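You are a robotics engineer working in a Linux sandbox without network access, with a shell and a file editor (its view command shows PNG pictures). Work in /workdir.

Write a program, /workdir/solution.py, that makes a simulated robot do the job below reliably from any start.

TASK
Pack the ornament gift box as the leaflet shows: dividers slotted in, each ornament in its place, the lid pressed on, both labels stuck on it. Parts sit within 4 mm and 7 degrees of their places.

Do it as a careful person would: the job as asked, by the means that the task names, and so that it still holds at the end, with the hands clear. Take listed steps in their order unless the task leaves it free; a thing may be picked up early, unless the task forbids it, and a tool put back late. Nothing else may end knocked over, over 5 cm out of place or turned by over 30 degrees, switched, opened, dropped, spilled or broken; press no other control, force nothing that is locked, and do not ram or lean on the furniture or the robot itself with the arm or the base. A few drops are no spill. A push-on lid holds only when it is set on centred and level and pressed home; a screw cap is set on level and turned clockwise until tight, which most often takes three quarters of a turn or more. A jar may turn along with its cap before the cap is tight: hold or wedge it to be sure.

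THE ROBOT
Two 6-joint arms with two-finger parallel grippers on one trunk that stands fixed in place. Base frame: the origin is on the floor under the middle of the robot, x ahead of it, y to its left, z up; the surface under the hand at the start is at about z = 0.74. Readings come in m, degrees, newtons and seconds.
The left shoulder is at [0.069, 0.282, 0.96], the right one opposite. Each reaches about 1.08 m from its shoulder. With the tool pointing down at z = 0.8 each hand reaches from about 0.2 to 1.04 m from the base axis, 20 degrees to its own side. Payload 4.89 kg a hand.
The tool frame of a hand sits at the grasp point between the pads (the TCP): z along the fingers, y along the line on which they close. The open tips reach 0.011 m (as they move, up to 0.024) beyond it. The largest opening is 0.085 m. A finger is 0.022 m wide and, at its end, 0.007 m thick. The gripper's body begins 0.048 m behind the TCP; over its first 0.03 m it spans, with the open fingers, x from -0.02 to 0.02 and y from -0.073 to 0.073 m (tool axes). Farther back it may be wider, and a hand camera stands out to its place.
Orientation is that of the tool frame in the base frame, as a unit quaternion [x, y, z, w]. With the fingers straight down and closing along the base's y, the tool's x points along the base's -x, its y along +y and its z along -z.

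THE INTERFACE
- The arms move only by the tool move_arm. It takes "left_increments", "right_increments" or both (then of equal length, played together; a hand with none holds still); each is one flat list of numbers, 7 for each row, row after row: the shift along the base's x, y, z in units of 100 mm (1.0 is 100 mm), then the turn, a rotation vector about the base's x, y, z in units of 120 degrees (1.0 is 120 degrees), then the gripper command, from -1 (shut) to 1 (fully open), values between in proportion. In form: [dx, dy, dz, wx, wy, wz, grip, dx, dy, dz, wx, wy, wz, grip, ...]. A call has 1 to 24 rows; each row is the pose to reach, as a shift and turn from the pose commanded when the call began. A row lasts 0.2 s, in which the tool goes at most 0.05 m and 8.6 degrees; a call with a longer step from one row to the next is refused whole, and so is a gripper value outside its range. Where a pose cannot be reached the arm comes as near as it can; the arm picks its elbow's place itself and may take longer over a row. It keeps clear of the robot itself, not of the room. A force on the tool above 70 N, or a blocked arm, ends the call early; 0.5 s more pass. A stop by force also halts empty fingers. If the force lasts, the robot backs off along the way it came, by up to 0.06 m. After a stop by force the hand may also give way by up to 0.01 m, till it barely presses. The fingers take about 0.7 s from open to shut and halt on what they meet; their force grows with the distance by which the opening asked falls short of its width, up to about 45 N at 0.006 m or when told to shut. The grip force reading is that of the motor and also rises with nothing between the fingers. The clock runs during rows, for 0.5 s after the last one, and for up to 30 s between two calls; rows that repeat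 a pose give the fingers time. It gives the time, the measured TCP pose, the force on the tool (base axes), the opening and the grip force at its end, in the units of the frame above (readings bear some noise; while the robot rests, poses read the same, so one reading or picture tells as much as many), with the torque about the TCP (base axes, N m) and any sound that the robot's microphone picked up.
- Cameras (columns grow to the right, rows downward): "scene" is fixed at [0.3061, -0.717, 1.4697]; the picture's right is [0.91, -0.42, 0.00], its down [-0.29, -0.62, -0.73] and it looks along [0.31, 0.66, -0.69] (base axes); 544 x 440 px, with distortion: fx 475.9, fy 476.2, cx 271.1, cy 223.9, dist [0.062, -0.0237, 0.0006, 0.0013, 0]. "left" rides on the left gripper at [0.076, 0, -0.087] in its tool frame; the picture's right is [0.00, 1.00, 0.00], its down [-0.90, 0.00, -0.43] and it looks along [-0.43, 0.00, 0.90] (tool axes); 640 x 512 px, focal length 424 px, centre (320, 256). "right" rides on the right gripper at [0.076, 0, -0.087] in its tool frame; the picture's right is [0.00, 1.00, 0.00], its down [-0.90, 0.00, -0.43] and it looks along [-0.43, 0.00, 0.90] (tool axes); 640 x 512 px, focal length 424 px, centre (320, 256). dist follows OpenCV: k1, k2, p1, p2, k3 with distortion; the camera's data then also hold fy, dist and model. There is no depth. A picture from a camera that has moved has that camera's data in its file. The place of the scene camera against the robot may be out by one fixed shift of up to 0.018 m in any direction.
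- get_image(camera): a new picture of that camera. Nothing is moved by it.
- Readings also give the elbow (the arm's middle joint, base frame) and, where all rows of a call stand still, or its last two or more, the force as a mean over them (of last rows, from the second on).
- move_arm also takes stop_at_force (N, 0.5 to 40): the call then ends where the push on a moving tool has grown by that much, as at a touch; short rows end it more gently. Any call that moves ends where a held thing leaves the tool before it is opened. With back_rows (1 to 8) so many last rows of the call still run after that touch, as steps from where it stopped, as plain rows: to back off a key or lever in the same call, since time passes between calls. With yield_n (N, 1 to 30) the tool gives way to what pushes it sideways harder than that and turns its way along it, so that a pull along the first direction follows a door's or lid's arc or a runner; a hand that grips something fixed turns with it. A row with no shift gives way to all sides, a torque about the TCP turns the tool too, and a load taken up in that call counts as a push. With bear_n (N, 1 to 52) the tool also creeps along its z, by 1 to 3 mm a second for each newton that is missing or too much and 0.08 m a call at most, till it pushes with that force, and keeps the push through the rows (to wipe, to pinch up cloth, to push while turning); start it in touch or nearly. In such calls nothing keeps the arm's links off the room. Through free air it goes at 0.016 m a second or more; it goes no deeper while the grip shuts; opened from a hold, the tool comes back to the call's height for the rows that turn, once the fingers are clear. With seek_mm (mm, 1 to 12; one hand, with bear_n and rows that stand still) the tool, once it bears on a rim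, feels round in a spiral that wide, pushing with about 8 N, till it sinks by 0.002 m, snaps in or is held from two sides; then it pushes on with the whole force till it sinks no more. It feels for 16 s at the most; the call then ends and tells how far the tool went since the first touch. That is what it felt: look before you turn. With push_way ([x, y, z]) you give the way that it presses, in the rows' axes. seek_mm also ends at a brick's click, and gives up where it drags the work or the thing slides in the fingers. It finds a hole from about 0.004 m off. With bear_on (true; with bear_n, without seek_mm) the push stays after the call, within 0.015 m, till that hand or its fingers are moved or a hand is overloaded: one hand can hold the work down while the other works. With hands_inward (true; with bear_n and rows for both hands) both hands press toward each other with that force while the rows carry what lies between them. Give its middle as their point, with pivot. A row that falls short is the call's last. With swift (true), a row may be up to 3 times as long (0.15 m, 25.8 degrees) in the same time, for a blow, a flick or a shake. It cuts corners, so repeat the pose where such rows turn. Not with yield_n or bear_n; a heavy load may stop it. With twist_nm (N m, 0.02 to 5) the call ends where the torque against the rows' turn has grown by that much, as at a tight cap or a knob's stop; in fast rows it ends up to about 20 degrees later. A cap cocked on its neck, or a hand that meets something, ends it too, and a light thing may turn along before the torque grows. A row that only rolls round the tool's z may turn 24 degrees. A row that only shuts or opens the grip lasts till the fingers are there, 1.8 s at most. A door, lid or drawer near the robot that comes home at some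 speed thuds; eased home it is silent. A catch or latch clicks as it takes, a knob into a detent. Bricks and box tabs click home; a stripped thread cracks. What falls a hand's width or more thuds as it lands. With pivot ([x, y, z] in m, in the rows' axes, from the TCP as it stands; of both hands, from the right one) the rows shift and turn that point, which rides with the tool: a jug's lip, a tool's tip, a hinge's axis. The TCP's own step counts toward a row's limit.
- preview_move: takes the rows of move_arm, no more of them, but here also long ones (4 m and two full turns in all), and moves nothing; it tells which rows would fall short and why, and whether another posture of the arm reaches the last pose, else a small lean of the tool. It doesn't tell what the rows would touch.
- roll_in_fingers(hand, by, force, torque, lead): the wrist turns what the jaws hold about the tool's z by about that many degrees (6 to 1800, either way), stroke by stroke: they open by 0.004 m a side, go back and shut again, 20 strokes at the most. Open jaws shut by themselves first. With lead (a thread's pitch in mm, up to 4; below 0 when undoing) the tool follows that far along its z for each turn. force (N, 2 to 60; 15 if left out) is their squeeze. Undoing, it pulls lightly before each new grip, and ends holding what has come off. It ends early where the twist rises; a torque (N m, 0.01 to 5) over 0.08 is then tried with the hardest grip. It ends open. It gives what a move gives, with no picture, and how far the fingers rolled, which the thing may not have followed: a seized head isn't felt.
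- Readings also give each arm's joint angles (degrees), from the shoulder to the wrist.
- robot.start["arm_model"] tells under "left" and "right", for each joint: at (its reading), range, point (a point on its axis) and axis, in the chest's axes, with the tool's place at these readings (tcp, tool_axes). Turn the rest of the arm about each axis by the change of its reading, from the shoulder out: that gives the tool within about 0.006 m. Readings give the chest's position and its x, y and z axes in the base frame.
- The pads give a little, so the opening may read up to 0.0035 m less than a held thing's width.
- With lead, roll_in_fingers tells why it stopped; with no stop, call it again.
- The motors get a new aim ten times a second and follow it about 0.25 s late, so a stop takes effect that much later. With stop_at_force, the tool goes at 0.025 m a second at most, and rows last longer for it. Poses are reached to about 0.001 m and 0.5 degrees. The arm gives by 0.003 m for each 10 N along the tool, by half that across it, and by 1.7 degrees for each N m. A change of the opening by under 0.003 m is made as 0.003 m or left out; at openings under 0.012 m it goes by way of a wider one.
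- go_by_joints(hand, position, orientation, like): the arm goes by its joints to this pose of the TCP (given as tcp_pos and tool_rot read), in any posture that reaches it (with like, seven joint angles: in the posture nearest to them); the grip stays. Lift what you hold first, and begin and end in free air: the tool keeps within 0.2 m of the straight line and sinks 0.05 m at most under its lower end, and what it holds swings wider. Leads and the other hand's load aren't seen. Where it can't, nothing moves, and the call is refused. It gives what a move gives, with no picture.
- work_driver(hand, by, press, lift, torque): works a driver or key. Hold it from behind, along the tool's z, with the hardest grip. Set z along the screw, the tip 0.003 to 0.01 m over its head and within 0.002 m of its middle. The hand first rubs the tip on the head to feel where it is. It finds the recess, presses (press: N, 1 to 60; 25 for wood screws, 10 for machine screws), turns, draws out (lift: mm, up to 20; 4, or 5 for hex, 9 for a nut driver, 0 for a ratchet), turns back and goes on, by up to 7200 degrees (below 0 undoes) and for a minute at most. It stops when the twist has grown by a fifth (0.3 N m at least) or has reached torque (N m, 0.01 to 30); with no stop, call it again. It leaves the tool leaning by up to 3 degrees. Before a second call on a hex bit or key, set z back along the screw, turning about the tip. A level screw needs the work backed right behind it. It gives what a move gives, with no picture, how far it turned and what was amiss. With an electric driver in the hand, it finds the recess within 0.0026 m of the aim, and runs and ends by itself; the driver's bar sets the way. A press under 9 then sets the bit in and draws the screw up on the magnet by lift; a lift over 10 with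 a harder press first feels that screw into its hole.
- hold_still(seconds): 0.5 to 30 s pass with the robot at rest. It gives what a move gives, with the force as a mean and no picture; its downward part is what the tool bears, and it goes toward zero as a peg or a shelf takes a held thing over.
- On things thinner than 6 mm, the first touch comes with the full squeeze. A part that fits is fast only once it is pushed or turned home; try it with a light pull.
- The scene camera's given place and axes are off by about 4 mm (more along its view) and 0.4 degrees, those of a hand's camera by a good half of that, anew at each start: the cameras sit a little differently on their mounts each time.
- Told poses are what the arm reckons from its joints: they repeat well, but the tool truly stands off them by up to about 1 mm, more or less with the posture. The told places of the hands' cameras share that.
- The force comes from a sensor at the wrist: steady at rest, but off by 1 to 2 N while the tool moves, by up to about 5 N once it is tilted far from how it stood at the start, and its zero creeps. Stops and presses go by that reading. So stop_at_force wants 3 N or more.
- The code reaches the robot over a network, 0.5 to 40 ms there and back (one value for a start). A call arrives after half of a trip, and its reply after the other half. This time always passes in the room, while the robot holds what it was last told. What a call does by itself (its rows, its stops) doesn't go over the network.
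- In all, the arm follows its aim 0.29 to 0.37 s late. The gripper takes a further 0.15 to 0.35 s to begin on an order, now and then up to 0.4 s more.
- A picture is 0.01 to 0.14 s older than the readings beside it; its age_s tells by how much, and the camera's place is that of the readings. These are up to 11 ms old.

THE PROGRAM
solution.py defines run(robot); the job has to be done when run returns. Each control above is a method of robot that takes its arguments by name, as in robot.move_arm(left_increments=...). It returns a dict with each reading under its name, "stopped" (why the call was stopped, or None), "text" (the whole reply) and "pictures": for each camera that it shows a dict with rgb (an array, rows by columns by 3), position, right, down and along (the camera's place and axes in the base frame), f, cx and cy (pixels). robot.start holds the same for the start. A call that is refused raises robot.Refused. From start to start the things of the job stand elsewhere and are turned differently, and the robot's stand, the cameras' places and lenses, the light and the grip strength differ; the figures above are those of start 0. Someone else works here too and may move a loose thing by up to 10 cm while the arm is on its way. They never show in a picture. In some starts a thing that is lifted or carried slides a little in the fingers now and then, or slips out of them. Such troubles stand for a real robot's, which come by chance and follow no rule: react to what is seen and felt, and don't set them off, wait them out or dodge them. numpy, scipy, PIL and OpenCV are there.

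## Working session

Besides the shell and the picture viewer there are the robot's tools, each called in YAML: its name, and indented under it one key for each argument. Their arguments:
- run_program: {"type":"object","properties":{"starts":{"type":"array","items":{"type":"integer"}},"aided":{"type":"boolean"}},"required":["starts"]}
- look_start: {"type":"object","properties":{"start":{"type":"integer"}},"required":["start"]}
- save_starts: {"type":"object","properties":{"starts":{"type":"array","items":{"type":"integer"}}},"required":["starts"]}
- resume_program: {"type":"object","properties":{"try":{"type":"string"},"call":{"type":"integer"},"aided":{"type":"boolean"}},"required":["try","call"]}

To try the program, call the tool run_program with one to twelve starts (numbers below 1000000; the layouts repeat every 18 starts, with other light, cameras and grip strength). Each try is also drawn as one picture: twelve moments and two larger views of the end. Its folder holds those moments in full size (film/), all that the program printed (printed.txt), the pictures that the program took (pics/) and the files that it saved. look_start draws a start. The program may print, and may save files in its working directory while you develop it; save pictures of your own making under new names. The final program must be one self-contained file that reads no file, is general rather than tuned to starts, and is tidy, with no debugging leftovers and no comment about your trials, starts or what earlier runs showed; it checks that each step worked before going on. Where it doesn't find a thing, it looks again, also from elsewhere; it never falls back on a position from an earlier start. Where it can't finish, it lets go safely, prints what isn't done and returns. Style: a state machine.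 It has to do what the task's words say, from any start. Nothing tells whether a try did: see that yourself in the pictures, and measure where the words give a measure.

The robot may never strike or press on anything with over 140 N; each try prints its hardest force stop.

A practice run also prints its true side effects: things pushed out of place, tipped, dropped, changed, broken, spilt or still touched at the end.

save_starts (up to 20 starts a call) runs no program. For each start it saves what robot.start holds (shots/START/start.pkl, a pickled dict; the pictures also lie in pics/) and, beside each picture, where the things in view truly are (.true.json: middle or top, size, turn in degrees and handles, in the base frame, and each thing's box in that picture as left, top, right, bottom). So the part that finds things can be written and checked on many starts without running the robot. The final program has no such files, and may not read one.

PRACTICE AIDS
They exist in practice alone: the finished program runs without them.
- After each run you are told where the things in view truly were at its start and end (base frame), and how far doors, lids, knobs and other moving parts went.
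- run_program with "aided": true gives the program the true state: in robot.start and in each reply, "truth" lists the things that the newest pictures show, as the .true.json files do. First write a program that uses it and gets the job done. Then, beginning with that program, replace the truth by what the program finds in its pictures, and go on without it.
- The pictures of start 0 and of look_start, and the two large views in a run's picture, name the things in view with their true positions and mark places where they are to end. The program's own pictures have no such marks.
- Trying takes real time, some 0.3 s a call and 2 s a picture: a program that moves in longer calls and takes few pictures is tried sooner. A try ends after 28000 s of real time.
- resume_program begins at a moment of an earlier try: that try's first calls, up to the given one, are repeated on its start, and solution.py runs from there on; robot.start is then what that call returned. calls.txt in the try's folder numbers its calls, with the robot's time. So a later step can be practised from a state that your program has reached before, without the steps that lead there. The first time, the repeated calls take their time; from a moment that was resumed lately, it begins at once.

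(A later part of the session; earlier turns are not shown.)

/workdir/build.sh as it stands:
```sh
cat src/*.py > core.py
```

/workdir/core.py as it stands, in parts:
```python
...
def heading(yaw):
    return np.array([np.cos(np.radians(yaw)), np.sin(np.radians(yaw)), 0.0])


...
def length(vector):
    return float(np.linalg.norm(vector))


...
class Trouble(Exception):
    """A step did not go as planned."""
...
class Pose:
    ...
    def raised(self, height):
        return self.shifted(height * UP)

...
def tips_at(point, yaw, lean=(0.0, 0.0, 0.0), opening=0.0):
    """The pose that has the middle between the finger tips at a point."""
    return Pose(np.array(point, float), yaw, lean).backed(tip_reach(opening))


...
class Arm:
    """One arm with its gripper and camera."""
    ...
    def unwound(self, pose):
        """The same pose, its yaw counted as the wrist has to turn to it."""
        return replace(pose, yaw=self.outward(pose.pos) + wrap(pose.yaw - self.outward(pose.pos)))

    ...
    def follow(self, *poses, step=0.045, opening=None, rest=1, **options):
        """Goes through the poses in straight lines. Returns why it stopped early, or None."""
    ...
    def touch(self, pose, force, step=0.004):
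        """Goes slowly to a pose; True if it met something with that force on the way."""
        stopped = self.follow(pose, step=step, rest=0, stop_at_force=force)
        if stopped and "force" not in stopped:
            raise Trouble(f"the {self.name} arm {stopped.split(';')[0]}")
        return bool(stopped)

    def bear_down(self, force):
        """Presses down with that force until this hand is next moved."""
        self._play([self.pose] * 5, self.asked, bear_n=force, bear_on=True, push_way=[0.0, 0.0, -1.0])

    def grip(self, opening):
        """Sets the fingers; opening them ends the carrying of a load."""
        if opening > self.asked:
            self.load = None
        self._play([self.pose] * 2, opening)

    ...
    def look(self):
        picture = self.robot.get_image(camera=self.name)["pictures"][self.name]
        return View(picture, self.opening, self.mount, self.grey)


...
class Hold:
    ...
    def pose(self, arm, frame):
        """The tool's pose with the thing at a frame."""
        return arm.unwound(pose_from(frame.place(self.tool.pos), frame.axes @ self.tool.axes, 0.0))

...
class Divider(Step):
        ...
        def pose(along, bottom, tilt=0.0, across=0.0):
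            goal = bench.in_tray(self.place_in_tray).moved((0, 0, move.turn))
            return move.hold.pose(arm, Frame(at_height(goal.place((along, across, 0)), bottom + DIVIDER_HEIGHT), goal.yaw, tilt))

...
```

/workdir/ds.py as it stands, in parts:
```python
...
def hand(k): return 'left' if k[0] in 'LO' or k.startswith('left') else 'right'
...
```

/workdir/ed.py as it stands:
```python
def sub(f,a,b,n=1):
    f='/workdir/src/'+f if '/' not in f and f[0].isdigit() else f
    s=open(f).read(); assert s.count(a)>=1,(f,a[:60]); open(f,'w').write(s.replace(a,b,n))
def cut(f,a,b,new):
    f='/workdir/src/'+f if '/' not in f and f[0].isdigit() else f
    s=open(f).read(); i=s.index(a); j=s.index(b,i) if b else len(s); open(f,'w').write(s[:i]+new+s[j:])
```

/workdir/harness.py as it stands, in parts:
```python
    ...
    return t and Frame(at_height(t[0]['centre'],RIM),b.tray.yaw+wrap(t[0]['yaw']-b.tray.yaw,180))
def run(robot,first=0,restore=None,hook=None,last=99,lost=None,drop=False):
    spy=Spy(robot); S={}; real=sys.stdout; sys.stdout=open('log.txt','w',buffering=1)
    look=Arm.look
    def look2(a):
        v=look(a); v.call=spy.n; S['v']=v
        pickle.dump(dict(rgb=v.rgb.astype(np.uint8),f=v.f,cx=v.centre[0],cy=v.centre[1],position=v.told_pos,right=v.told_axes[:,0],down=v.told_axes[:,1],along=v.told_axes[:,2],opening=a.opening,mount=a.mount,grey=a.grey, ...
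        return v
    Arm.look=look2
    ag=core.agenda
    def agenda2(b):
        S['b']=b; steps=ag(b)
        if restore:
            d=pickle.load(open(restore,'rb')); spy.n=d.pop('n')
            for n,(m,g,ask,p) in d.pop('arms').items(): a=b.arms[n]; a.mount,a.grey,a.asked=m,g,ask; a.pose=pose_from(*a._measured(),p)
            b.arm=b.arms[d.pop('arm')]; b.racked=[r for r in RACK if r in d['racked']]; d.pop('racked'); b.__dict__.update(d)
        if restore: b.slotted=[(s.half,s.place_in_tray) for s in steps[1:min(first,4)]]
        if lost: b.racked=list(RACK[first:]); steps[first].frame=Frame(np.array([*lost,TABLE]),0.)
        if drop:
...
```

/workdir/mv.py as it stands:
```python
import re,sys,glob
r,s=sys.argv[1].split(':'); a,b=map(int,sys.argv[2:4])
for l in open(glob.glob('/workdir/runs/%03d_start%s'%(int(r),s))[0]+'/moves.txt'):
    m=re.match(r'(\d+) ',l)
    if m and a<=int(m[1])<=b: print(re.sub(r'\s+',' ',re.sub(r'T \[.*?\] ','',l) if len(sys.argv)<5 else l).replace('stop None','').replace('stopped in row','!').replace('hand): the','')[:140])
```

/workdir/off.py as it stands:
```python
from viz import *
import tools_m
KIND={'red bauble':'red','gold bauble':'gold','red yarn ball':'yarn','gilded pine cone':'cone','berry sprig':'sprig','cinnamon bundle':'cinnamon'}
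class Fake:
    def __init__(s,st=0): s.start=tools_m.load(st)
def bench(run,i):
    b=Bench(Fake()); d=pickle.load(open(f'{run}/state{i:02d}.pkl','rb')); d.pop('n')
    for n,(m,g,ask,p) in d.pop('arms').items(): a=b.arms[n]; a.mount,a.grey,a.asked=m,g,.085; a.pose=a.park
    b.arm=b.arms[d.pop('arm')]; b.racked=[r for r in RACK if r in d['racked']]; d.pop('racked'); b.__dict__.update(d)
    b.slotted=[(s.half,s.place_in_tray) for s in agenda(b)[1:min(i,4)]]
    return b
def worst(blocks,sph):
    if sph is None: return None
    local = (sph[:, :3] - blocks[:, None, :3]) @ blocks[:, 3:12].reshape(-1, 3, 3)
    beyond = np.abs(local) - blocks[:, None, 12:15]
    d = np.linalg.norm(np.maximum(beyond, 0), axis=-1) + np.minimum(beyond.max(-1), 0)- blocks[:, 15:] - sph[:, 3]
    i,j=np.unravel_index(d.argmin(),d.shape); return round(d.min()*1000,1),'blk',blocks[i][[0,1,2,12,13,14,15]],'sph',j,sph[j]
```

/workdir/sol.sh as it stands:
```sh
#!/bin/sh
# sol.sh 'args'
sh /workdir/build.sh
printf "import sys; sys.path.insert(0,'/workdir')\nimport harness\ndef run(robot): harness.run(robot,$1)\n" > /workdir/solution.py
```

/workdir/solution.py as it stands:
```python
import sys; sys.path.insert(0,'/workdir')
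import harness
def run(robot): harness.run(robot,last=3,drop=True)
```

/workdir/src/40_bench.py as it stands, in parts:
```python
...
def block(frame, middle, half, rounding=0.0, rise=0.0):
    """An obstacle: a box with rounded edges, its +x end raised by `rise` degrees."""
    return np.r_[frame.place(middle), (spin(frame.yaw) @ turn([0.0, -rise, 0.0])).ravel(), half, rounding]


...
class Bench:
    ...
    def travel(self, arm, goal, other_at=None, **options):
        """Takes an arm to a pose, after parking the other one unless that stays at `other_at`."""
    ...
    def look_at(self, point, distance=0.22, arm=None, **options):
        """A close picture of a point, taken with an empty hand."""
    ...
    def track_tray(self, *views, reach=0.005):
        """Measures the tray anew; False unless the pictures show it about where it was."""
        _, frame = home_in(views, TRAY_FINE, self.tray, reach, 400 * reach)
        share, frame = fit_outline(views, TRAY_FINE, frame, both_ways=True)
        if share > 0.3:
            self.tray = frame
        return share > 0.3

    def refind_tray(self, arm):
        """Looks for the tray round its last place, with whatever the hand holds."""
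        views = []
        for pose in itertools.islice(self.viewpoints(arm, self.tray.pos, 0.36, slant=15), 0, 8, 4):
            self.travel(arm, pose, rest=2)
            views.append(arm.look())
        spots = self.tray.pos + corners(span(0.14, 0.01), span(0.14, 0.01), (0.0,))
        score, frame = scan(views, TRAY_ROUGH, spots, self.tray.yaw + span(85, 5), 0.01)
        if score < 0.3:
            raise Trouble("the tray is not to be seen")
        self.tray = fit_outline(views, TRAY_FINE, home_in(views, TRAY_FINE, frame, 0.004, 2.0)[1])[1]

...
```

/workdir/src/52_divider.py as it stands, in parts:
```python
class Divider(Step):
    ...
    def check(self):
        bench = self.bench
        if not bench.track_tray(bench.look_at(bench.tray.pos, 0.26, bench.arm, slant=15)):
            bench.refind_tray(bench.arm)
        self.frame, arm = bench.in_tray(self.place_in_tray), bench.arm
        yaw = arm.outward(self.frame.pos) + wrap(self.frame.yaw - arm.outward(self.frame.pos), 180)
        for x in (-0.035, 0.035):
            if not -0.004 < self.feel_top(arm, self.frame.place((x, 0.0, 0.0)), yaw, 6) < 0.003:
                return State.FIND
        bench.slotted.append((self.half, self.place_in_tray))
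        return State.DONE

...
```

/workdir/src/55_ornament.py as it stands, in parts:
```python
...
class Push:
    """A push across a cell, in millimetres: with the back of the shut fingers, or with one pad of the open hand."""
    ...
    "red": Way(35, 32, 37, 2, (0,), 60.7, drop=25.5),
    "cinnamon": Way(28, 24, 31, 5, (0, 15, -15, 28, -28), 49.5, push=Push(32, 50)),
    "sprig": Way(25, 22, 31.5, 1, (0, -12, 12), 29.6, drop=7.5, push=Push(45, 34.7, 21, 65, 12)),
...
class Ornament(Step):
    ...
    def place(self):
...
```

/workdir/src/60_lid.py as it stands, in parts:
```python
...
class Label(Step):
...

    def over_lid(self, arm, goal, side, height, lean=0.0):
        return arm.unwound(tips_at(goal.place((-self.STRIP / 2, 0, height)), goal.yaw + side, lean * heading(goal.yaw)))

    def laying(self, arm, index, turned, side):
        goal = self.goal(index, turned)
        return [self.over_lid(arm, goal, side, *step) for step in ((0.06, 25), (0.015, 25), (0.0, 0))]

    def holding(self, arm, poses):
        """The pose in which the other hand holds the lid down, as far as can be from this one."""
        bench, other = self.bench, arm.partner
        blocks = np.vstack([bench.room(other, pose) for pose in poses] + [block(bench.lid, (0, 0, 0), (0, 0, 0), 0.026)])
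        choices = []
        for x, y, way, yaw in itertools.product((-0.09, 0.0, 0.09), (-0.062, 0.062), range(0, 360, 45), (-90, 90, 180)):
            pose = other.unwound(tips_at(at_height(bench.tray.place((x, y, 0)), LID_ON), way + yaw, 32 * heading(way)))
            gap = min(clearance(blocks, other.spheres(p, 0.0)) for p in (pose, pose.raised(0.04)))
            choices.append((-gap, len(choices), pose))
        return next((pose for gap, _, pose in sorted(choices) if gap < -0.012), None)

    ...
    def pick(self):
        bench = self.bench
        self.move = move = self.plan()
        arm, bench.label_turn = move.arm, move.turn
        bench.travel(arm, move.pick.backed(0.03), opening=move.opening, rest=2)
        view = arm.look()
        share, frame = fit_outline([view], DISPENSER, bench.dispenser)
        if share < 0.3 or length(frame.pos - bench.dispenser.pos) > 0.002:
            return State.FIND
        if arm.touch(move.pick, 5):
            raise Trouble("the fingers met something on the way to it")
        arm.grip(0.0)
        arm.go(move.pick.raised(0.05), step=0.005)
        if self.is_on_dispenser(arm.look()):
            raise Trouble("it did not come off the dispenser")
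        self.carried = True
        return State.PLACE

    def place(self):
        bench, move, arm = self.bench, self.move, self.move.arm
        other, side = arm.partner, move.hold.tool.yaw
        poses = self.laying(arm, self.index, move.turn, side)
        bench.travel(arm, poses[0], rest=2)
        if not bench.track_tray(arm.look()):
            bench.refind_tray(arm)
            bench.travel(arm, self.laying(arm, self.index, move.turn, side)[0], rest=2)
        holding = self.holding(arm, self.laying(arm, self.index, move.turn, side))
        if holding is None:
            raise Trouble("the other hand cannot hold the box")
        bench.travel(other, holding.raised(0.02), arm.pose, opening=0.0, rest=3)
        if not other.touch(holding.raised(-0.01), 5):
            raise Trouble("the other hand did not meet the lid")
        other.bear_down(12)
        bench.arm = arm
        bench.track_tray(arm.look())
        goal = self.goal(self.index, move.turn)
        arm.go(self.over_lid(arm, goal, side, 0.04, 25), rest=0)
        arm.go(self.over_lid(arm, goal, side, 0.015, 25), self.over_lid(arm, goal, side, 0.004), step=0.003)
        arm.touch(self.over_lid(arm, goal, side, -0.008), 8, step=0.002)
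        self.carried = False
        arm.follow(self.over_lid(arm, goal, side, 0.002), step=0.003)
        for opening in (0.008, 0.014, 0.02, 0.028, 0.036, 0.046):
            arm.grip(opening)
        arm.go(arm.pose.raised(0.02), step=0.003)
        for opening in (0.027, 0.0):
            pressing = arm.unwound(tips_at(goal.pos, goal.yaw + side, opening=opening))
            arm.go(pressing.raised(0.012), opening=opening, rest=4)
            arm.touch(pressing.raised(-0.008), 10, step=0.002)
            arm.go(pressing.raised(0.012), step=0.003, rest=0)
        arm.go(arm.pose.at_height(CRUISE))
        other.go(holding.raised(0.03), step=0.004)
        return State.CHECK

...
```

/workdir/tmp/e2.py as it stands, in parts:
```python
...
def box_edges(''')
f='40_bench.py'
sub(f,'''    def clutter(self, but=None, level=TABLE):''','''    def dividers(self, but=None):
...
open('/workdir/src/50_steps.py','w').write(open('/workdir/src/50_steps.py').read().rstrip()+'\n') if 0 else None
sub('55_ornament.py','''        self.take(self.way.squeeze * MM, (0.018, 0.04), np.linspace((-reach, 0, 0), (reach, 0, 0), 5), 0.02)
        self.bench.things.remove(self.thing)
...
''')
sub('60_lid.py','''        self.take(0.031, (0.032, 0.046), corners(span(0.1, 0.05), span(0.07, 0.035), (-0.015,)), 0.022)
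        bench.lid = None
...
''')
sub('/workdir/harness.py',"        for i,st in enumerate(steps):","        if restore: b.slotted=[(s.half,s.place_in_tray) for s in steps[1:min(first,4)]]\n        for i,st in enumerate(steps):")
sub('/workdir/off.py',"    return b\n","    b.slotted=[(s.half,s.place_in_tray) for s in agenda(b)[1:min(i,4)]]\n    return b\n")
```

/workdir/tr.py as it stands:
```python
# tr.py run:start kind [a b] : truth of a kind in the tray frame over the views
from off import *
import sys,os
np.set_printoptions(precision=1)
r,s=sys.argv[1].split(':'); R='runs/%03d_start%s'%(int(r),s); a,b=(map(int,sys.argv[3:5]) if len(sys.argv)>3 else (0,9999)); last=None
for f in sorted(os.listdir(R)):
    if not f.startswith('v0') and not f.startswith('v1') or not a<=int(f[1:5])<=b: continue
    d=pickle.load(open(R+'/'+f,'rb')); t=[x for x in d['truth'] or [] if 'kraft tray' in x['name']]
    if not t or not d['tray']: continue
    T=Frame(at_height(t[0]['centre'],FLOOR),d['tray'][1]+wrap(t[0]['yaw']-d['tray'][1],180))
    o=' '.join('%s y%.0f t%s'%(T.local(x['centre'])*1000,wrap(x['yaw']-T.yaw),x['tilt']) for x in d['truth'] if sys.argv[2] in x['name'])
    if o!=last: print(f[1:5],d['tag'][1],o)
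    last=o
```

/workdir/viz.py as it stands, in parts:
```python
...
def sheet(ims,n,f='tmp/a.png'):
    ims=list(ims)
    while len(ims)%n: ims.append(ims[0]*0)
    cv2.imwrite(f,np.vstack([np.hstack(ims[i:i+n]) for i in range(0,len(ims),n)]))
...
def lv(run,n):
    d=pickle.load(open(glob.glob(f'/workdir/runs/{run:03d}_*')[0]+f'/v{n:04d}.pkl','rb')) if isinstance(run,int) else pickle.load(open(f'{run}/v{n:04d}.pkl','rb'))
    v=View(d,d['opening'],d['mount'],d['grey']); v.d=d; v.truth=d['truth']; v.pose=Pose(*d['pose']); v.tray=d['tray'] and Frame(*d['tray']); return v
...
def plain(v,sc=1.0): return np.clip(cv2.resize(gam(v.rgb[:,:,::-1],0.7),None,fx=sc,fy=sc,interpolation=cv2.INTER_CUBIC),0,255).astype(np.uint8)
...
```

```bash
cd /workdir && for s in 1 2 4 5 8; do echo "start $s"; python3 lg.py 52:$s 17 18 | cut -c1-170 | tail -2; grep "stop 8" runs/052_start$s/moves.txt | cut -c1-75; done; ls runs/052_start2 | grep -E "v04[4-9]|v05" | tr '\n' ' '; python3 -c "
from viz import *
R='runs/052_start2'
sheet([plain(lv(R,n),.9) for n in (449,456,479,493,505,528) if glob.glob(R+'/v%04d.pkl'%n)],2)"
```

```text
start 1
#17 price label  @480: pk @489 right lean 45 yaw -106 open 33 w 0.4; ok @520 seen 0.78 [1 2.5 0 ] 0.0;
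#18 caution label  @520: pk @529 right lean 45 yaw 74 open 33 w 0.4; ok @562 seen 0.82 [0.6 -0.2 0 ] 0.0;The box is packed.;calls 564 pics 111 t 1057.9;
499 r t934 [ 763.7 -116.9  810.6] F [0.6 0.9 0.3] T [ 10. -20.  20.] w 0.4 
539 r t1010 [770.2  18.5 811.4] F [ 0.5 -0.1  0.7] T [ 40. -90.  20.] w 0.4
start 2
#17 price label  @439: pk @449 left lean 45 yaw 103 open 33 w 0.3; place>check @477 TRAY[0.2 -2.2 -0.4]; ok @480 seen 0.77 [6 -1.9 0 ] 0.0;
#18 caution label  @480: pk @493 left lean 38 yaw 103 open 36 w 0.3; place>check @526 TRAY[-1.3 2.4 1.7]; ok @529 seen 0.81 [6 5 0.] 1.7;Not done: the second red bauble (
459 l t858 [539.1  69.1 811.5] F [0.4 0.  1.1] T [-40.   0. -10.] w 0.3 row
508 l t954 [403.3  75.  814.1] F [ 0.4 -0.3  0.9] T [ 30.  10. -50.] w 0.3 
start 4
#17 price label  @475: pk @484 right lean 45 yaw 60 open 33 w 0.4; place>check @511 TRAY[2.2 -1.1 -0.3]; ok @514 seen 0.81 [5.4 -0.6 0 ] 0.0;
#18 caution label  @514: pk @523 right lean 45 yaw 59 open 33 w 0.4; place>check @551 TRAY[1.6 -0 -0.1]; ok @554 seen 0.62 [1.1 -1.2 0 ] 0.0;Not done: the second red baub
493 r t898 [551.7 -95.8 811.9] F [1.4 1.8 0.3] T [-190.   60.    0.] w 0.4 
533 r t970 [645.    2.8 812.3] F [0.1 1.1 0.1] T [-50. -70.  30.] w 0.4 row
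start 5
#17 price label  @584: pk @593 right lean 45 yaw 70 open 33 w 0.4; place>check @621 TRAY[-0.1 -2.1 0.1]; ok @624 seen 0.67 [-2.7 -3.2 0 ] -1.2;
#18 caution label  @624: pk @634 left lean 45 yaw 69 open 33 w 0.4; place>check @662 TRAY[-0.7 -1.8 0 ]; ok @665 seen 0.80 [0.8 -1.7 0 ] -1.3;Not done: the price label (i
603 r t1212 [733.7 -60.8 810.9] F [0.7 0.7 0.2] T [-10. -20. -10.] w 0.4 ro
644 l t1290 [651.8  47.  812.3] F [ 0.2 -0.7 -0.9] T [ 60. -20. -10.] w 0.4
start 8
#17 price label  @464: pk @473 right lean 45 yaw 129 open 33 w 0.4; ok @504 seen 0.86 [-0.9 -1.6 0 ] 0.0;
#18 caution label  @504: pk @513 right lean 45 yaw 129 open 33 w 0.4; ok @544 seen 0.70 [-0.9 -1.6 0 ] 0.0;The box is packed.;calls 545 pics 109 t 1021.0;
483 r t907 [585.9 -71.7 812.5] F [3.7 0.5 0.3] T [ 10. 320.  10.] w 0.4 row
523 r t979 [721.9 -64.4 812.2] F [ 1.4 -0.3  0.3] T [ 70. 150.  10.] w 0.4 
v0441.pkl v0445.pkl v0449.pkl v0452.pkl v0456.pkl v0480.pkl v0483.pkl v0489.pkl v0493.pkl v0496.pkl v0498.pkl v0500.pkl v0505.pkl v0529.pkl 
```

```bash
cd /workdir && python3 -c "
from viz import *
R='runs/052_start2'
sheet([plain(lv(R,n),.9) for n in (449,456,493,505,529)]+[plain(lv('runs/052_start8',480),.9) if glob.glob('runs/052_start8/v0480.pkl') else plain(lv(R,480),.9)],2)"
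```

```text
(no output)
```

View /workdir/tmp/a.png

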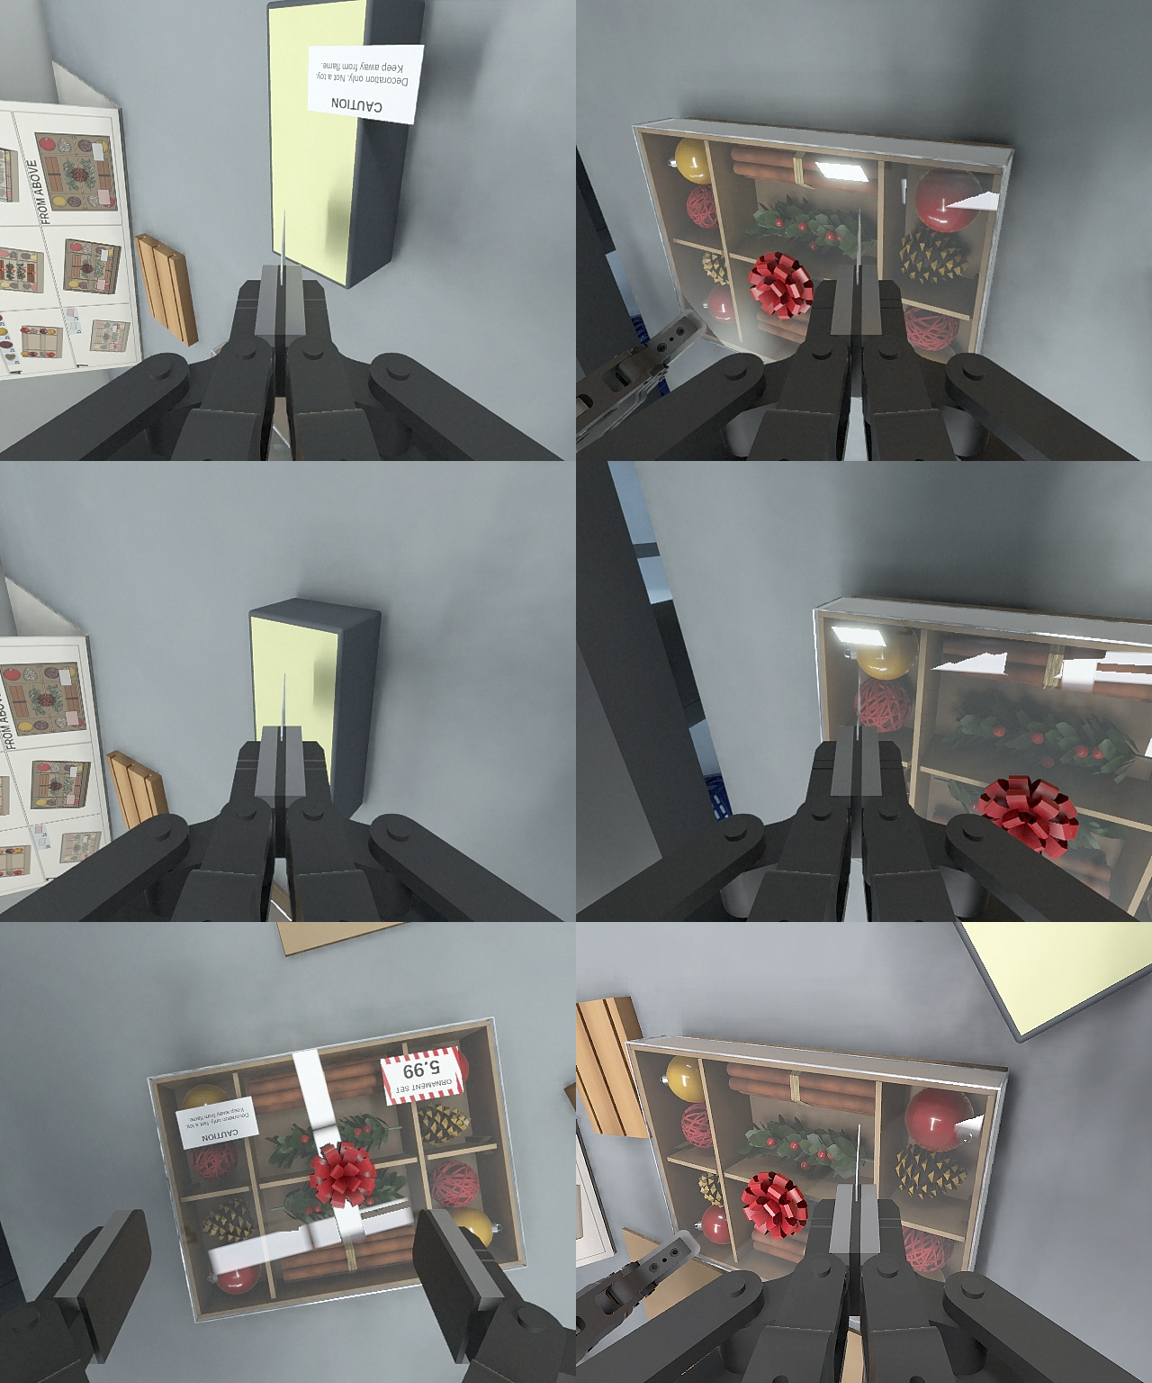

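```bash
cd /workdir && python3 - <<'EOF'
from ed import *
sub('/workdir/harness.py','lost=None,drop=False):','lost=None,drop=False,film=False):')
sub('/workdir/harness.py',"    ag=core.agenda\n","""    play=Arm._play
    def play2(a,poses,opening,**kw):
        if film and S.get('tag',('',''))[1]=='place' and 'label' in S['tag'][0] and a is S['b'].arm and a.pose.pos[2]<.86 and S['b'].arm.partner.pose.pos[2]<.83:
            if len(poses)>8 and not kw:
                for k in range(0,len(poses),4):
                    r=play(a,poses[k:k+4],opening); a.look()
                return r
            r=play(a,poses,opening,**kw); a.look(); return r
        return play(a,poses,opening,**kw)
    Arm._play=play2
    ag=core.agenda
""")
sub('/workdir/harness.py',"Arm.look=look\n","Arm.look=look; Arm._play=play\n")
EOF
sh sol.sh "first=17,restore='/workdir/runs/052_start2/state17.pkl',film=True"
```

```text
(no output)
```

resume_program:
  try: "052_start2"
  call: 439
  aided: true

```text
start 2: the program ran to its end; ended at 1000 s after 137 calls; force stops 0; side effects: none; picture: runs/055_start2/film.png
truly, at the start (base frame, m): large kraft tray middle [0.46, 0.019, 0.762], turned 175.0 degrees; long divider middle [0.673, -0.016, 0.764], turned -73.0 degrees; short divider middle [0.705, -0.006, 0.764], turned -73.0 degrees; short divider middle [0.738, 0.003, 0.764], turned -73.0 degrees; red bauble middle [0.395, 0.298, 0.76], turned -24.0 degrees; red bauble middle [0.645, 0.492, 0.756], turned 125.0 degrees; gold bauble middle [0.338, 0.161, 0.76], turned -31.0 degrees; gold bauble middle [0.508, 0.212, 0.764], turned 23.0 degrees; red yarn ball middle [0.727, 0.388, 0.76], turned 85.0 degrees; red yarn ball middle [0.717, 0.463, 0.756],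 turned 27.0 degrees; gilded pine cone middle [0.623, 0.37, 0.759], turned 180.0 degrees; gilded pine cone middle [0.623, 0.25, 0.759], turned 0.0 degrees; berry sprig middle [0.812, 0.305, 0.754], turned -7.0 degrees; cinnamon bundle middle [0.437, 0.448, 0.752], turned -158.0 degrees; berry sprig middle [0.678, 0.248, 0.758], turned 0.0 degrees; cinnamon bundle middle [0.741, 0.188, 0.756], turned 81.0 degrees
truly, at the end (base frame, m): large kraft tray middle [0.459, 0.023, 0.762], turned 175.0 degrees; long divider middle [0.458, 0.023, 0.762], turned 175.0 degrees; short divider middle [0.401, 0.028, 0.762], turned -96.0 degrees; short divider middle [0.515, 0.017, 0.762], turned -95.0 degrees; red bauble middle [0.368, -0.029, 0.763], turned -18.0 degrees; red bauble middle [0.55, 0.073, 0.76], turned 129.0 degrees; gold bauble middle [0.38, 0.089, 0.763], turned -69.0 degrees; gold bauble middle [0.542, -0.045, 0.763], turned -115.0 degrees; red yarn ball middle [0.377, 0.054, 0.76], turned 85.0 degrees; red yarn ball middle [0.539, -0.01, 0.76], turned 26.0 degrees; gilded pine cone middle [0.543, 0.034, 0.76], turned 77.0 degrees; gilded pine cone middle [0.372, 0.006, 0.76], turned -94.0 degrees; berry sprig middle [0.462, 0.045, 0.758], turned 84.0 degrees; cinnamon bundle middle [0.465, 0.085, 0.756], turned 175.0 degrees; berry sprig middle [0.457, 0.001, 0.758], turned -96.0 degrees; cinnamon bundle middle [0.453, -0.042, 0.756], turned 174.0 degrees
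The box is packed.
calls 576 pics 54 t 999.7
```

```bash
cd /workdir; python3 lg.py 55; python3 - <<'EOF'
from viz import *
import os
R='runs/055_start2'; ims=[]
for f in sorted(os.listdir(R)):
    if f[0]=='v' and f.endswith('pkl'):
        v=lv(R,int(f[1:5]))
        if v.d['tag'][1]=='place' and v.pose.pos[2]<.86 and 'price' in v.d['tag'][0]:
            im=plain(v,1.6)[290:560,370:660].copy(); cv2.putText(im,'%s z%.1f w%.0f'%(f[2:5],v.pose.pos[2]*1000,v.d['opening']*1000),(3,15),0,.55,(0,255,0),1); ims.append(im)
sheet(ims[:15],5)
EOF
```

```text
===== 055_start2

#17 price label  @439: pk @449 left lean 45 yaw 103 open 33 w 0.3; place>check @500 TRAY[1 -1.6 -0.4]; ok @503 seen 0.72 [0.4 -1.6 0 ] 0.0;
#18 caution label  @503: pk @516 left lean 38 yaw 103 open 36 w 0.3; place>check @572 TRAY[0.1 -2.3 -0.1]; ok @575 seen 0.83 [1.8 -1.5 0 ] 0.0;The box is packed.;calls 576 pics 54 t 999.7;
```

View /workdir/tmp/a.png

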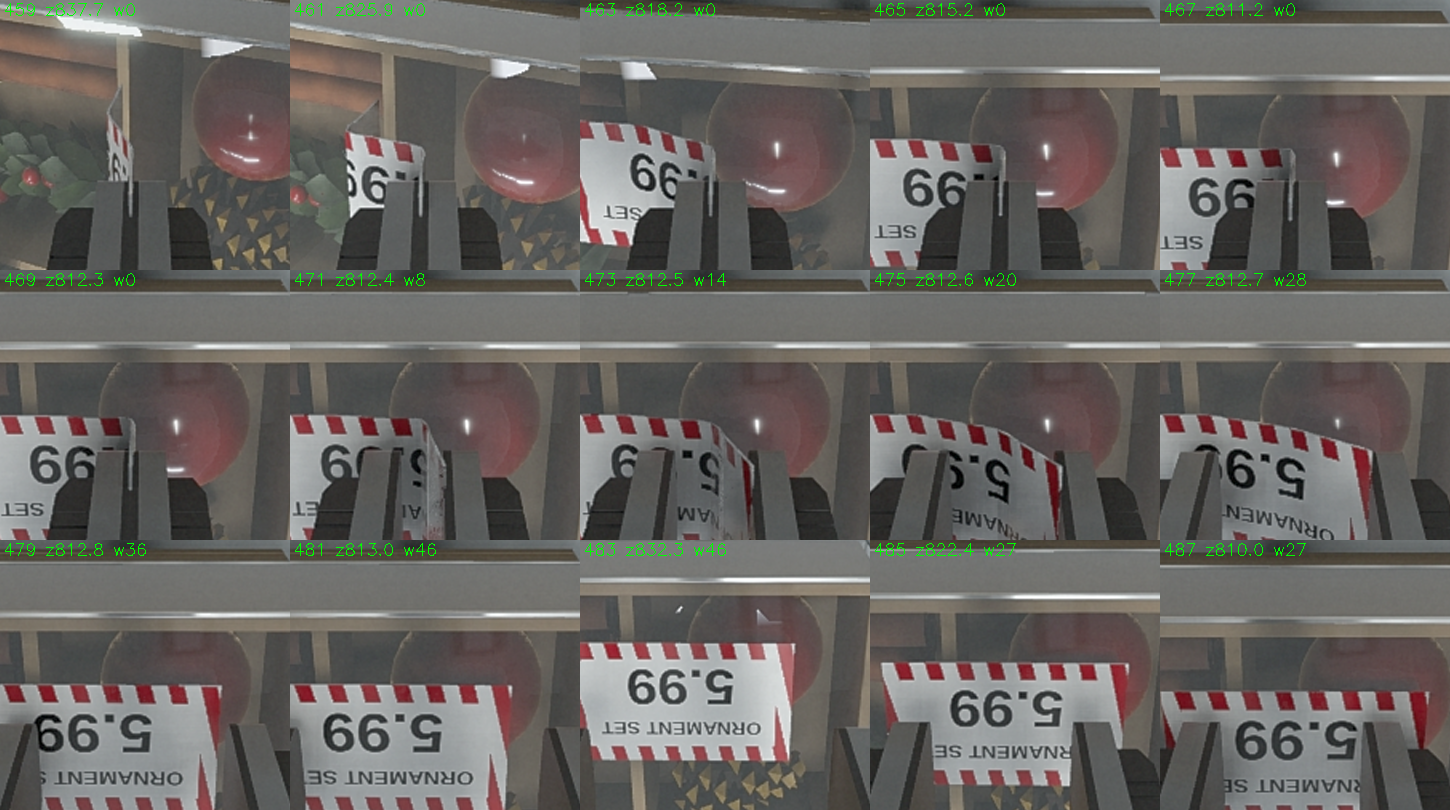

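```bash
cd /workdir && for s in 1 2 5 8; do python3 lg.py 52:$s 12 13 | tail -2 | cut -c1-330; done; python3 tr.py 52:8 cinnamon 280 470 | cut -c1-120; python3 lg.py 52:2 11 11; python3 lg.py 52:4 10 11; python3 lg.py 52:5 0 0
```

```text
#12 1cinnamon bundle  @312: pk @324 left yaw -95 open 42 w 28.1; check>correct @335 err [0.4 -10.8 -0.6] TRUE [0.3 -10.4 0 ] tilt 0; correct>check @339; ok @341 err [0.1 2.8 -1 ] TRUE [0.8 2.7 -1 ] tilt 0;
#13 2cinnamon bundle  @341: pick>set_aside @351 left lean 12 yaw 32 open 42 w 28.1 ASIDE; pk @367 left yaw -0 open 42 w 28.1; check>correct @378 err [0.1 -12.4 0.2] TRUE [-0.3 -12.4 0 ] tilt 0; correct>check @382; ok @384 err [0.3 2 0.5] TRUE [0.2 2.6 0 ] tilt 0;
#12 1cinnamon bundle  @307: pk @317 left yaw -99 open 42 w 27.9; check>correct @328 err [-0.4 -11.3 -0.2] TRUE [0.7 -11.2 0 ] tilt 0; correct>check @332; ok @334 err [-0.2 2.3 -1.3] TRUE [0.6 1.9 -1 ] tilt 0;
#13 2cinnamon bundle  @334: pk @344 left yaw 22 open 42 w 27.9; check>correct @355 err [0.5 -12.9 -0 ] TRUE [0.1 -13.2 0 ] tilt 0; correct>check @359; ok @361 err [0.5 2.7 0.4] TRUE [0.5 2.8 0 ] tilt 0;
#12 1cinnamon bundle  @388: pk @398 left yaw 28 open 42 w 28.0; check>correct @409 err [1 -12.4 0 ] TRUE [1.9 -13 0 ] tilt 0; correct>check @413; ok @415 err [1.4 1.4 -0.7] TRUE [2.1 0.6 0 ] tilt 0;
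#13 2cinnamon bundle  @415: pick>set_aside @425 left lean 12 yaw 40 open 42 w 28.0 ASIDE; pk @442 right yaw -8 open 42 w 28.0; check>correct @453 err [1.7 -12.5 0.2] TRUE [1.7 -12.8 0 ] tilt 0; correct>check @457; ok @459 err [1.8 3.4 0.8] TRUE [1.7 2.2 1 ] tilt 0;
#12 1cinnamon bundle  @309: pk @319 left yaw -2 open 42 w 28.1; check>correct @330 err [-0.8 -12.9 -0.3] TRUE [-1.5 -12.3 0 ] tilt 0; correct>check @334; ok @336 err [-1.1 2.5 0.4] TRUE [-1.7 2.8 1 ] tilt 0;
#13 2cinnamon bundle  @336: pick>set_aside @347 left lean 12 yaw 145 open 42 w 28.1 ASIDE; pk @364 left yaw -6 open 42 w 28.1; check>correct @375 err [-0.7 -12.8 -0 ] TRUE [-0.5 -13.4 0 ] tilt 0; correct>check @379; ok @381 err [-0.7 3.8 0.2] TRUE [-0.4 3.7 0 ] tilt 0;
0284 place [364.7 385.4   8. ] y141 t0 [268.6 214.2  12. ] y175 t4
0321 place [364.7 385.4   8. ] y141 t0 [ -1.4  49.1 101. ] y179 t4
0323 place [364.7 385.4   8. ] y141 t0 [-51.5  48.8 101. ] y-180 t4
0330 check [364.6 383.4   8. ] y141 t0 [-1.5 48.1 12. ] y-180 t0
0336 check [364.6 383.4   8. ] y141 t0 [-1.7 63.2 12. ] y-179 t0
0355 find [-210.8  -47.     8. ] y171 t0 [-1.7 63.2 12. ] y-179 t0
0366 place [ -0.6 -50.   98. ] y-180 t0 [-1.7 63.2 12. ] y-179 t0
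0368 place [-50.7 -50.4  98. ] y-180 t0 [-1.7 63.2 12. ] y-179 t0
0375 check [ -0.5 -47.   12. ] y-180 t0 [-1.7 63.2 12. ] y-179 t0
0381 check [ -0.4 -64.1  12. ] y-180 t0 [-1.7 63.2 12. ] y-179 t0
0399 check [ -0.3 -63.1  12. ] y-180 t0 [-0.7 63.1 12. ] y-179 t0
0426 check [ -0.4 -64.1  12. ] y-180 t0 [-1.7 63.2 12. ] y-179 t0
0464 check [ -1.4 -64.   12. ] y-180 t0 [-1.7 63.2 12. ] y-179 t0
===== 052_start2

#11 2red bauble  @278: pk @299 left yaw 1 open 51 w 34.7; ok @307 err [-2.4 -5.1 0 ] TRUE [-1.1 -1.7 0 ] tilt 119;
===== 052_start4

#10 1red bauble  @300: pk @310 left lean 51 yaw 30 open 51 w 34.8; ok @319 err [0.1 -1.5 0 ] TRUE [3 -2.1 0 ] tilt 52;
#11 2red bauble  @319: pk @329 left lean 50 yaw -14 open 51 w 34.8; ok @337 err [4.1 0.9 0 ] TRUE [1.9 -1.2 0 ] tilt 50;
===== 052_start5

#0 looking over table  @0: find>find @17; find>find @34 cpu 16; find>find @51 cpu 27; find>find @68 cpu 38; find>find @85 cpu 53; ok @128 cpu 18 [0.8 0.7 -3.4 -0.2 0 0 ] [-0.7 -0.4 0.3 0.1 0.1 0.1] lid None;
```

```bash
cd /workdir && cat > tmp/e3.py <<'EOF'
import sys; sys.path.insert(0,'/workdir')
from ed import *
sub('55_ornament.py','Push(32, 50)','Push(32, 48.2)')
f='60_lid.py'
sub(f,'''    def over_lid(self, arm, goal, side, height, lean=0.0):
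        return arm.unwound(tips_at(goal.place((-self.STRIP / 2, 0, height)), goal.yaw + side, lean * heading(goal.yaw)))

    def laying(self, arm, index, turned, side):
        goal = self.goal(index, turned)
        return [self.over_lid(arm, goal, side, *step) for step in ((0.06, 25), (0.015, 25), (0.0, 0))]
''','''    def laying(self, arm, index, turned, side):
        """Poses from over the lid down onto it. The finger tips end on an arc round the label's free end."""
        goal, radius = self.goal(index, turned), 2.1 * self.STRIP
        arc = [(radius * (1 - np.cos(angle)), radius * np.sin(angle), lean)
               for angle, lean in zip(np.radians([70, 50, 30, 18, 7]), (30, 30, 25, 12, 0))]
        return [arm.unwound(tips_at(goal.place((x - self.STRIP / 2, 0, z)), goal.yaw + side, lean * heading(goal.yaw)))
                for x, z, lean in [(arc[0][0], 0.06, 30)] + arc]
''')
sub(f,'''for pose in poses] + [block(bench.lid''','''for pose in poses[::2] + poses[-1:]] + [block(bench.lid''')
sub(f,'''        arm, bench.label_turn = move.arm, move.turn
''','''        arm, bench.label_turn = move.arm, move.turn
        bench.measure_tray(arm)
''')
cut(f,'        poses = self.laying(arm, self.index, move.turn, side)\n        bench.travel(arm, poses[0], rest=2)','        for opening in (0.027, 0.0):','''        bench.travel(arm, self.laying(arm, self.index, move.turn, side)[0], rest=2)
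        measured = bench.tray
        if bench.track_tray(arm.look()) and length(bench.tray.pos - measured.pos) < 0.0045:
            bench.tray = measured
        else:
            bench.refind_tray(arm)
        poses, goal = self.laying(arm, self.index, move.turn, side), self.goal(self.index, move.turn)
        holding = self.holding(arm, poses)
        if holding is None:
            raise Trouble("the other hand cannot hold the box")
        bench.travel(arm, poses[0])
        bench.travel(other, holding.raised(0.02), arm.pose, opening=0.0, rest=3)
        if not other.touch(holding.raised(-0.01), 5):
            raise Trouble("the other hand did not meet the lid")
        other.bear_down(12)
        bench.arm = arm
        arm.go(poses[1], step=0.01, rest=0)
        arm.go(*poses[2:], step=0.003)
        self.carried = False
        for opening in (0.0, 0.011):
            arm.grip(opening)
            arm.touch(poses[-1].raised(-0.012), 10, step=0.002)
            arm.follow(poses[-1].raised(-0.002), step=0.003)
        for opening in (0.016, 0.022, 0.028, 0.036, 0.046):
            arm.grip(opening)
        arm.go(arm.pose.raised(0.02), step=0.003)
''')
sub('40_bench.py','''    def refind_tray(self, arm):''','''    def measure_tray(self, arm):
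        """Measures the tray from straight above, with an empty hand."""
        if not self.track_tray(self.look_at(self.tray.pos, 0.28, arm, slant=10)):
            self.refind_tray(arm)

    def refind_tray(self, arm):''')
sub('52_divider.py','''        if not bench.track_tray(bench.look_at(bench.tray.pos, 0.26, bench.arm, slant=15)):
            bench.refind_tray(bench.arm)
''','''        bench.measure_tray(bench.arm)
''')
EOF
python3 tmp/e3.py; sh sol.sh "first=17,restore='/workdir/runs/052_start2/state17.pkl',film=True"
```

```text
(no output)
```

resume_program:
  try: "052_start2"
  call: 439
  aided: true

```text
start 2: the program ran to its end; ended at 1008 s after 148 calls; force stops 0; side effects: none; picture: runs/056_start2/film.png
truly, at the start (base frame, m): large kraft tray middle [0.46, 0.019, 0.762], turned 175.0 degrees; long divider middle [0.673, -0.016, 0.764], turned -73.0 degrees; short divider middle [0.705, -0.006, 0.764], turned -73.0 degrees; short divider middle [0.738, 0.003, 0.764], turned -73.0 degrees; red bauble middle [0.395, 0.298, 0.76], turned -24.0 degrees; red bauble middle [0.645, 0.492, 0.756], turned 125.0 degrees; gold bauble middle [0.338, 0.161, 0.76], turned -31.0 degrees; gold bauble middle [0.508, 0.212, 0.764], turned 23.0 degrees; red yarn ball middle [0.727, 0.388, 0.76], turned 85.0 degrees; red yarn ball middle [0.717, 0.463, 0.756], turned 27.0 degrees; gilded pine cone middle [0.623, 0.37, 0.759], turned 180.0 degrees; gilded pine cone middle [0.623, 0.25, 0.759], turned 0.0 degrees; berry sprig middle [0.812, 0.305, 0.754], turned -7.0 degrees; cinnamon bundle middle [0.437, 0.448, 0.752], turned -158.0 degrees; berry sprig middle [0.678, 0.248, 0.758], turned 0.0 degrees; cinnamon bundle middle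 [0.741, 0.188, 0.756], turned 81.0 degrees
truly, at the end (base frame, m): large kraft tray middle [0.459, 0.023, 0.762], turned 175.0 degrees; long divider middle [0.458, 0.023, 0.762], turned 175.0 degrees; short divider middle [0.401, 0.028, 0.762], turned -96.0 degrees; short divider middle [0.515, 0.017, 0.762], turned -95.0 degrees; red bauble middle [0.368, -0.029, 0.763], turned -18.0 degrees; red bauble middle [0.55, 0.073, 0.76], turned 129.0 degrees; gold bauble middle [0.38, 0.089, 0.763], turned -70.0 degrees; gold bauble middle [0.542, -0.045, 0.763], turned -115.0 degrees; red yarn ball middle [0.377, 0.055, 0.76], turned 84.0 degrees; red yarn ball middle [0.539, -0.01, 0.76], turned 26.0 degrees; gilded pine cone middle [0.543, 0.035, 0.76], turned 77.0 degrees; gilded pine cone middle [0.372, 0.007, 0.76], turned -94.0 degrees; berry sprig middle [0.463, 0.045, 0.758], turned 84.0 degrees; cinnamon bundle middle [0.465, 0.085, 0.756], turned 175.0 degrees; berry sprig middle [0.457, 0.001, 0.758], turned -96.0 degrees; cinnamon bundle middle [0.453, -0.042, 0.756], turned 174.0 degrees
The box is packed.
calls 587 pics 58 t 1007.8
```

```bash
cd /workdir && python3 lg.py 56; cat > t_film.py <<'EOF'
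from viz import *
import os,sys
R=sys.argv[1]; ims=[]
for key in ('price','caution'):
    L=[]
    for f in sorted(os.listdir(R)):
        if f[0]=='v' and f.endswith('pkl'):
            v=lv(R,int(f[1:5]))
            if v.d['tag'][1]=='place' and v.pose.pos[2]<.86 and key in v.d['tag'][0]:
                im=plain(v,1.0)[180:350,210:430].copy(); cv2.putText(im,'%s z%.1f w%.0f'%(f[2:5],v.pose.pos[2]*1000,v.d['opening']*1000),(3,15),0,.5,(0,255,0),1); L.append(im)
    ims+=L[2:20]
sheet(ims,6)
EOF
python3 t_film.py runs/056_start2
```

```text
===== 056_start2

#17 price label  @439: pk @451 left lean 45 yaw 103 open 33 w 0.3; ok @511 seen 0.73 [0.8 0.1 0 ] 0.0;
#18 caution label  @511: pk @526 left lean 38 yaw 103 open 36 w 0.3; ok @586 seen 0.83 [1.7 -0.1 0 ] 0.0;The box is packed.;calls 587 pics 58 t 1007.8;
```

View /workdir/tmp/a.png

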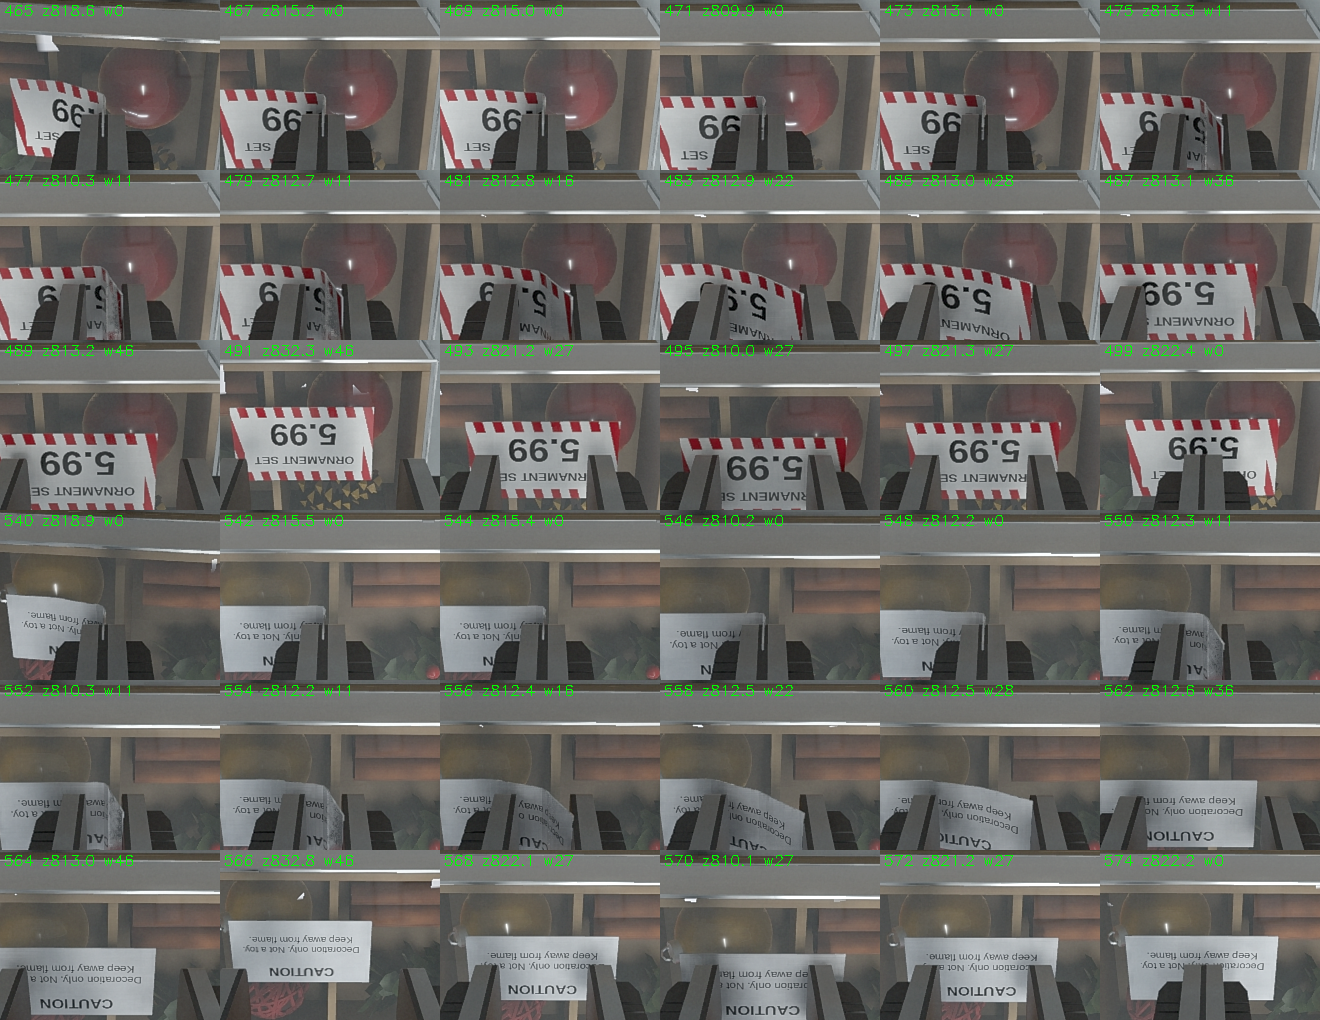

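```bash
cd /workdir && python3 - <<'EOF'
from viz import *
R='runs/056_start2'; ims=[]
for n in (473,475,477,479,481,483,485,487,489):
    v=lv(R,n); im=plain(v,1.8)[390:600,260:740].copy(); cv2.putText(im,'%d z%.1f w%.0f'%(n,v.pose.pos[2]*1000,v.d['opening']*1000),(3,15),0,.5,(0,255,0),1); ims.append(im)
sheet(ims,3)
EOF
python3 mv.py 56:2 466 490
```

```text
466 l t864 [539.4 67.1 815.2] F [ 0.1 -0.1 1.1] w 0.3 rows 3  
468 l t865 [539.3 67.2 815. ] F [0.7 0.2 1. ] w 0.3 rows 2  
470 l t867 [539.6 66.9 809.9] F [0.7 0.1 2.3] w 0.3 rows 7 stop 10 ! 7 (left  force on the tool changed 
472 l t868 [539.2 67.4 813.1] F [-0.2 0.1 0.7] w 0.3 rows 2  
474 l t870 [540.1 67.9 813.3] F [ 0. -0.5 1. ] w 10.9 rows 2  
476 l t871 [540. 67.5 810.3] F [-0.1 -0.4 2.3] w 10.9 rows 6 stop 10 ! 6 (left  force on the tool changed 
478 l t872 [539.9 67.8 812.7] F [-0.5 -0.1 0.7] w 10.9 rows 2  
480 l t874 [539.8 67.8 812.8] F [-0.3 0.2 0.8] w 16.0 rows 2  
482 l t875 [539.7 67.8 812.9] F [-0.2 -0.2 0.5] w 22.1 rows 2  
484 l t877 [539.6 67.8 813. ] F [-0.2 0. 0.8] w 27.9 rows 2  
486 l t878 [539.6 67.8 813.1] F [-0.6 -0.1 0.8] w 36.0 rows 2  
488 l t880 [539.5 67.8 813.2] F [-0.2 -0.1 0.6] w 45.9 rows 2  
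490 l t882 [539. 67.6 832.3] F [ 0.1 -0.2 0.6] w 45.9 rows 8  
```

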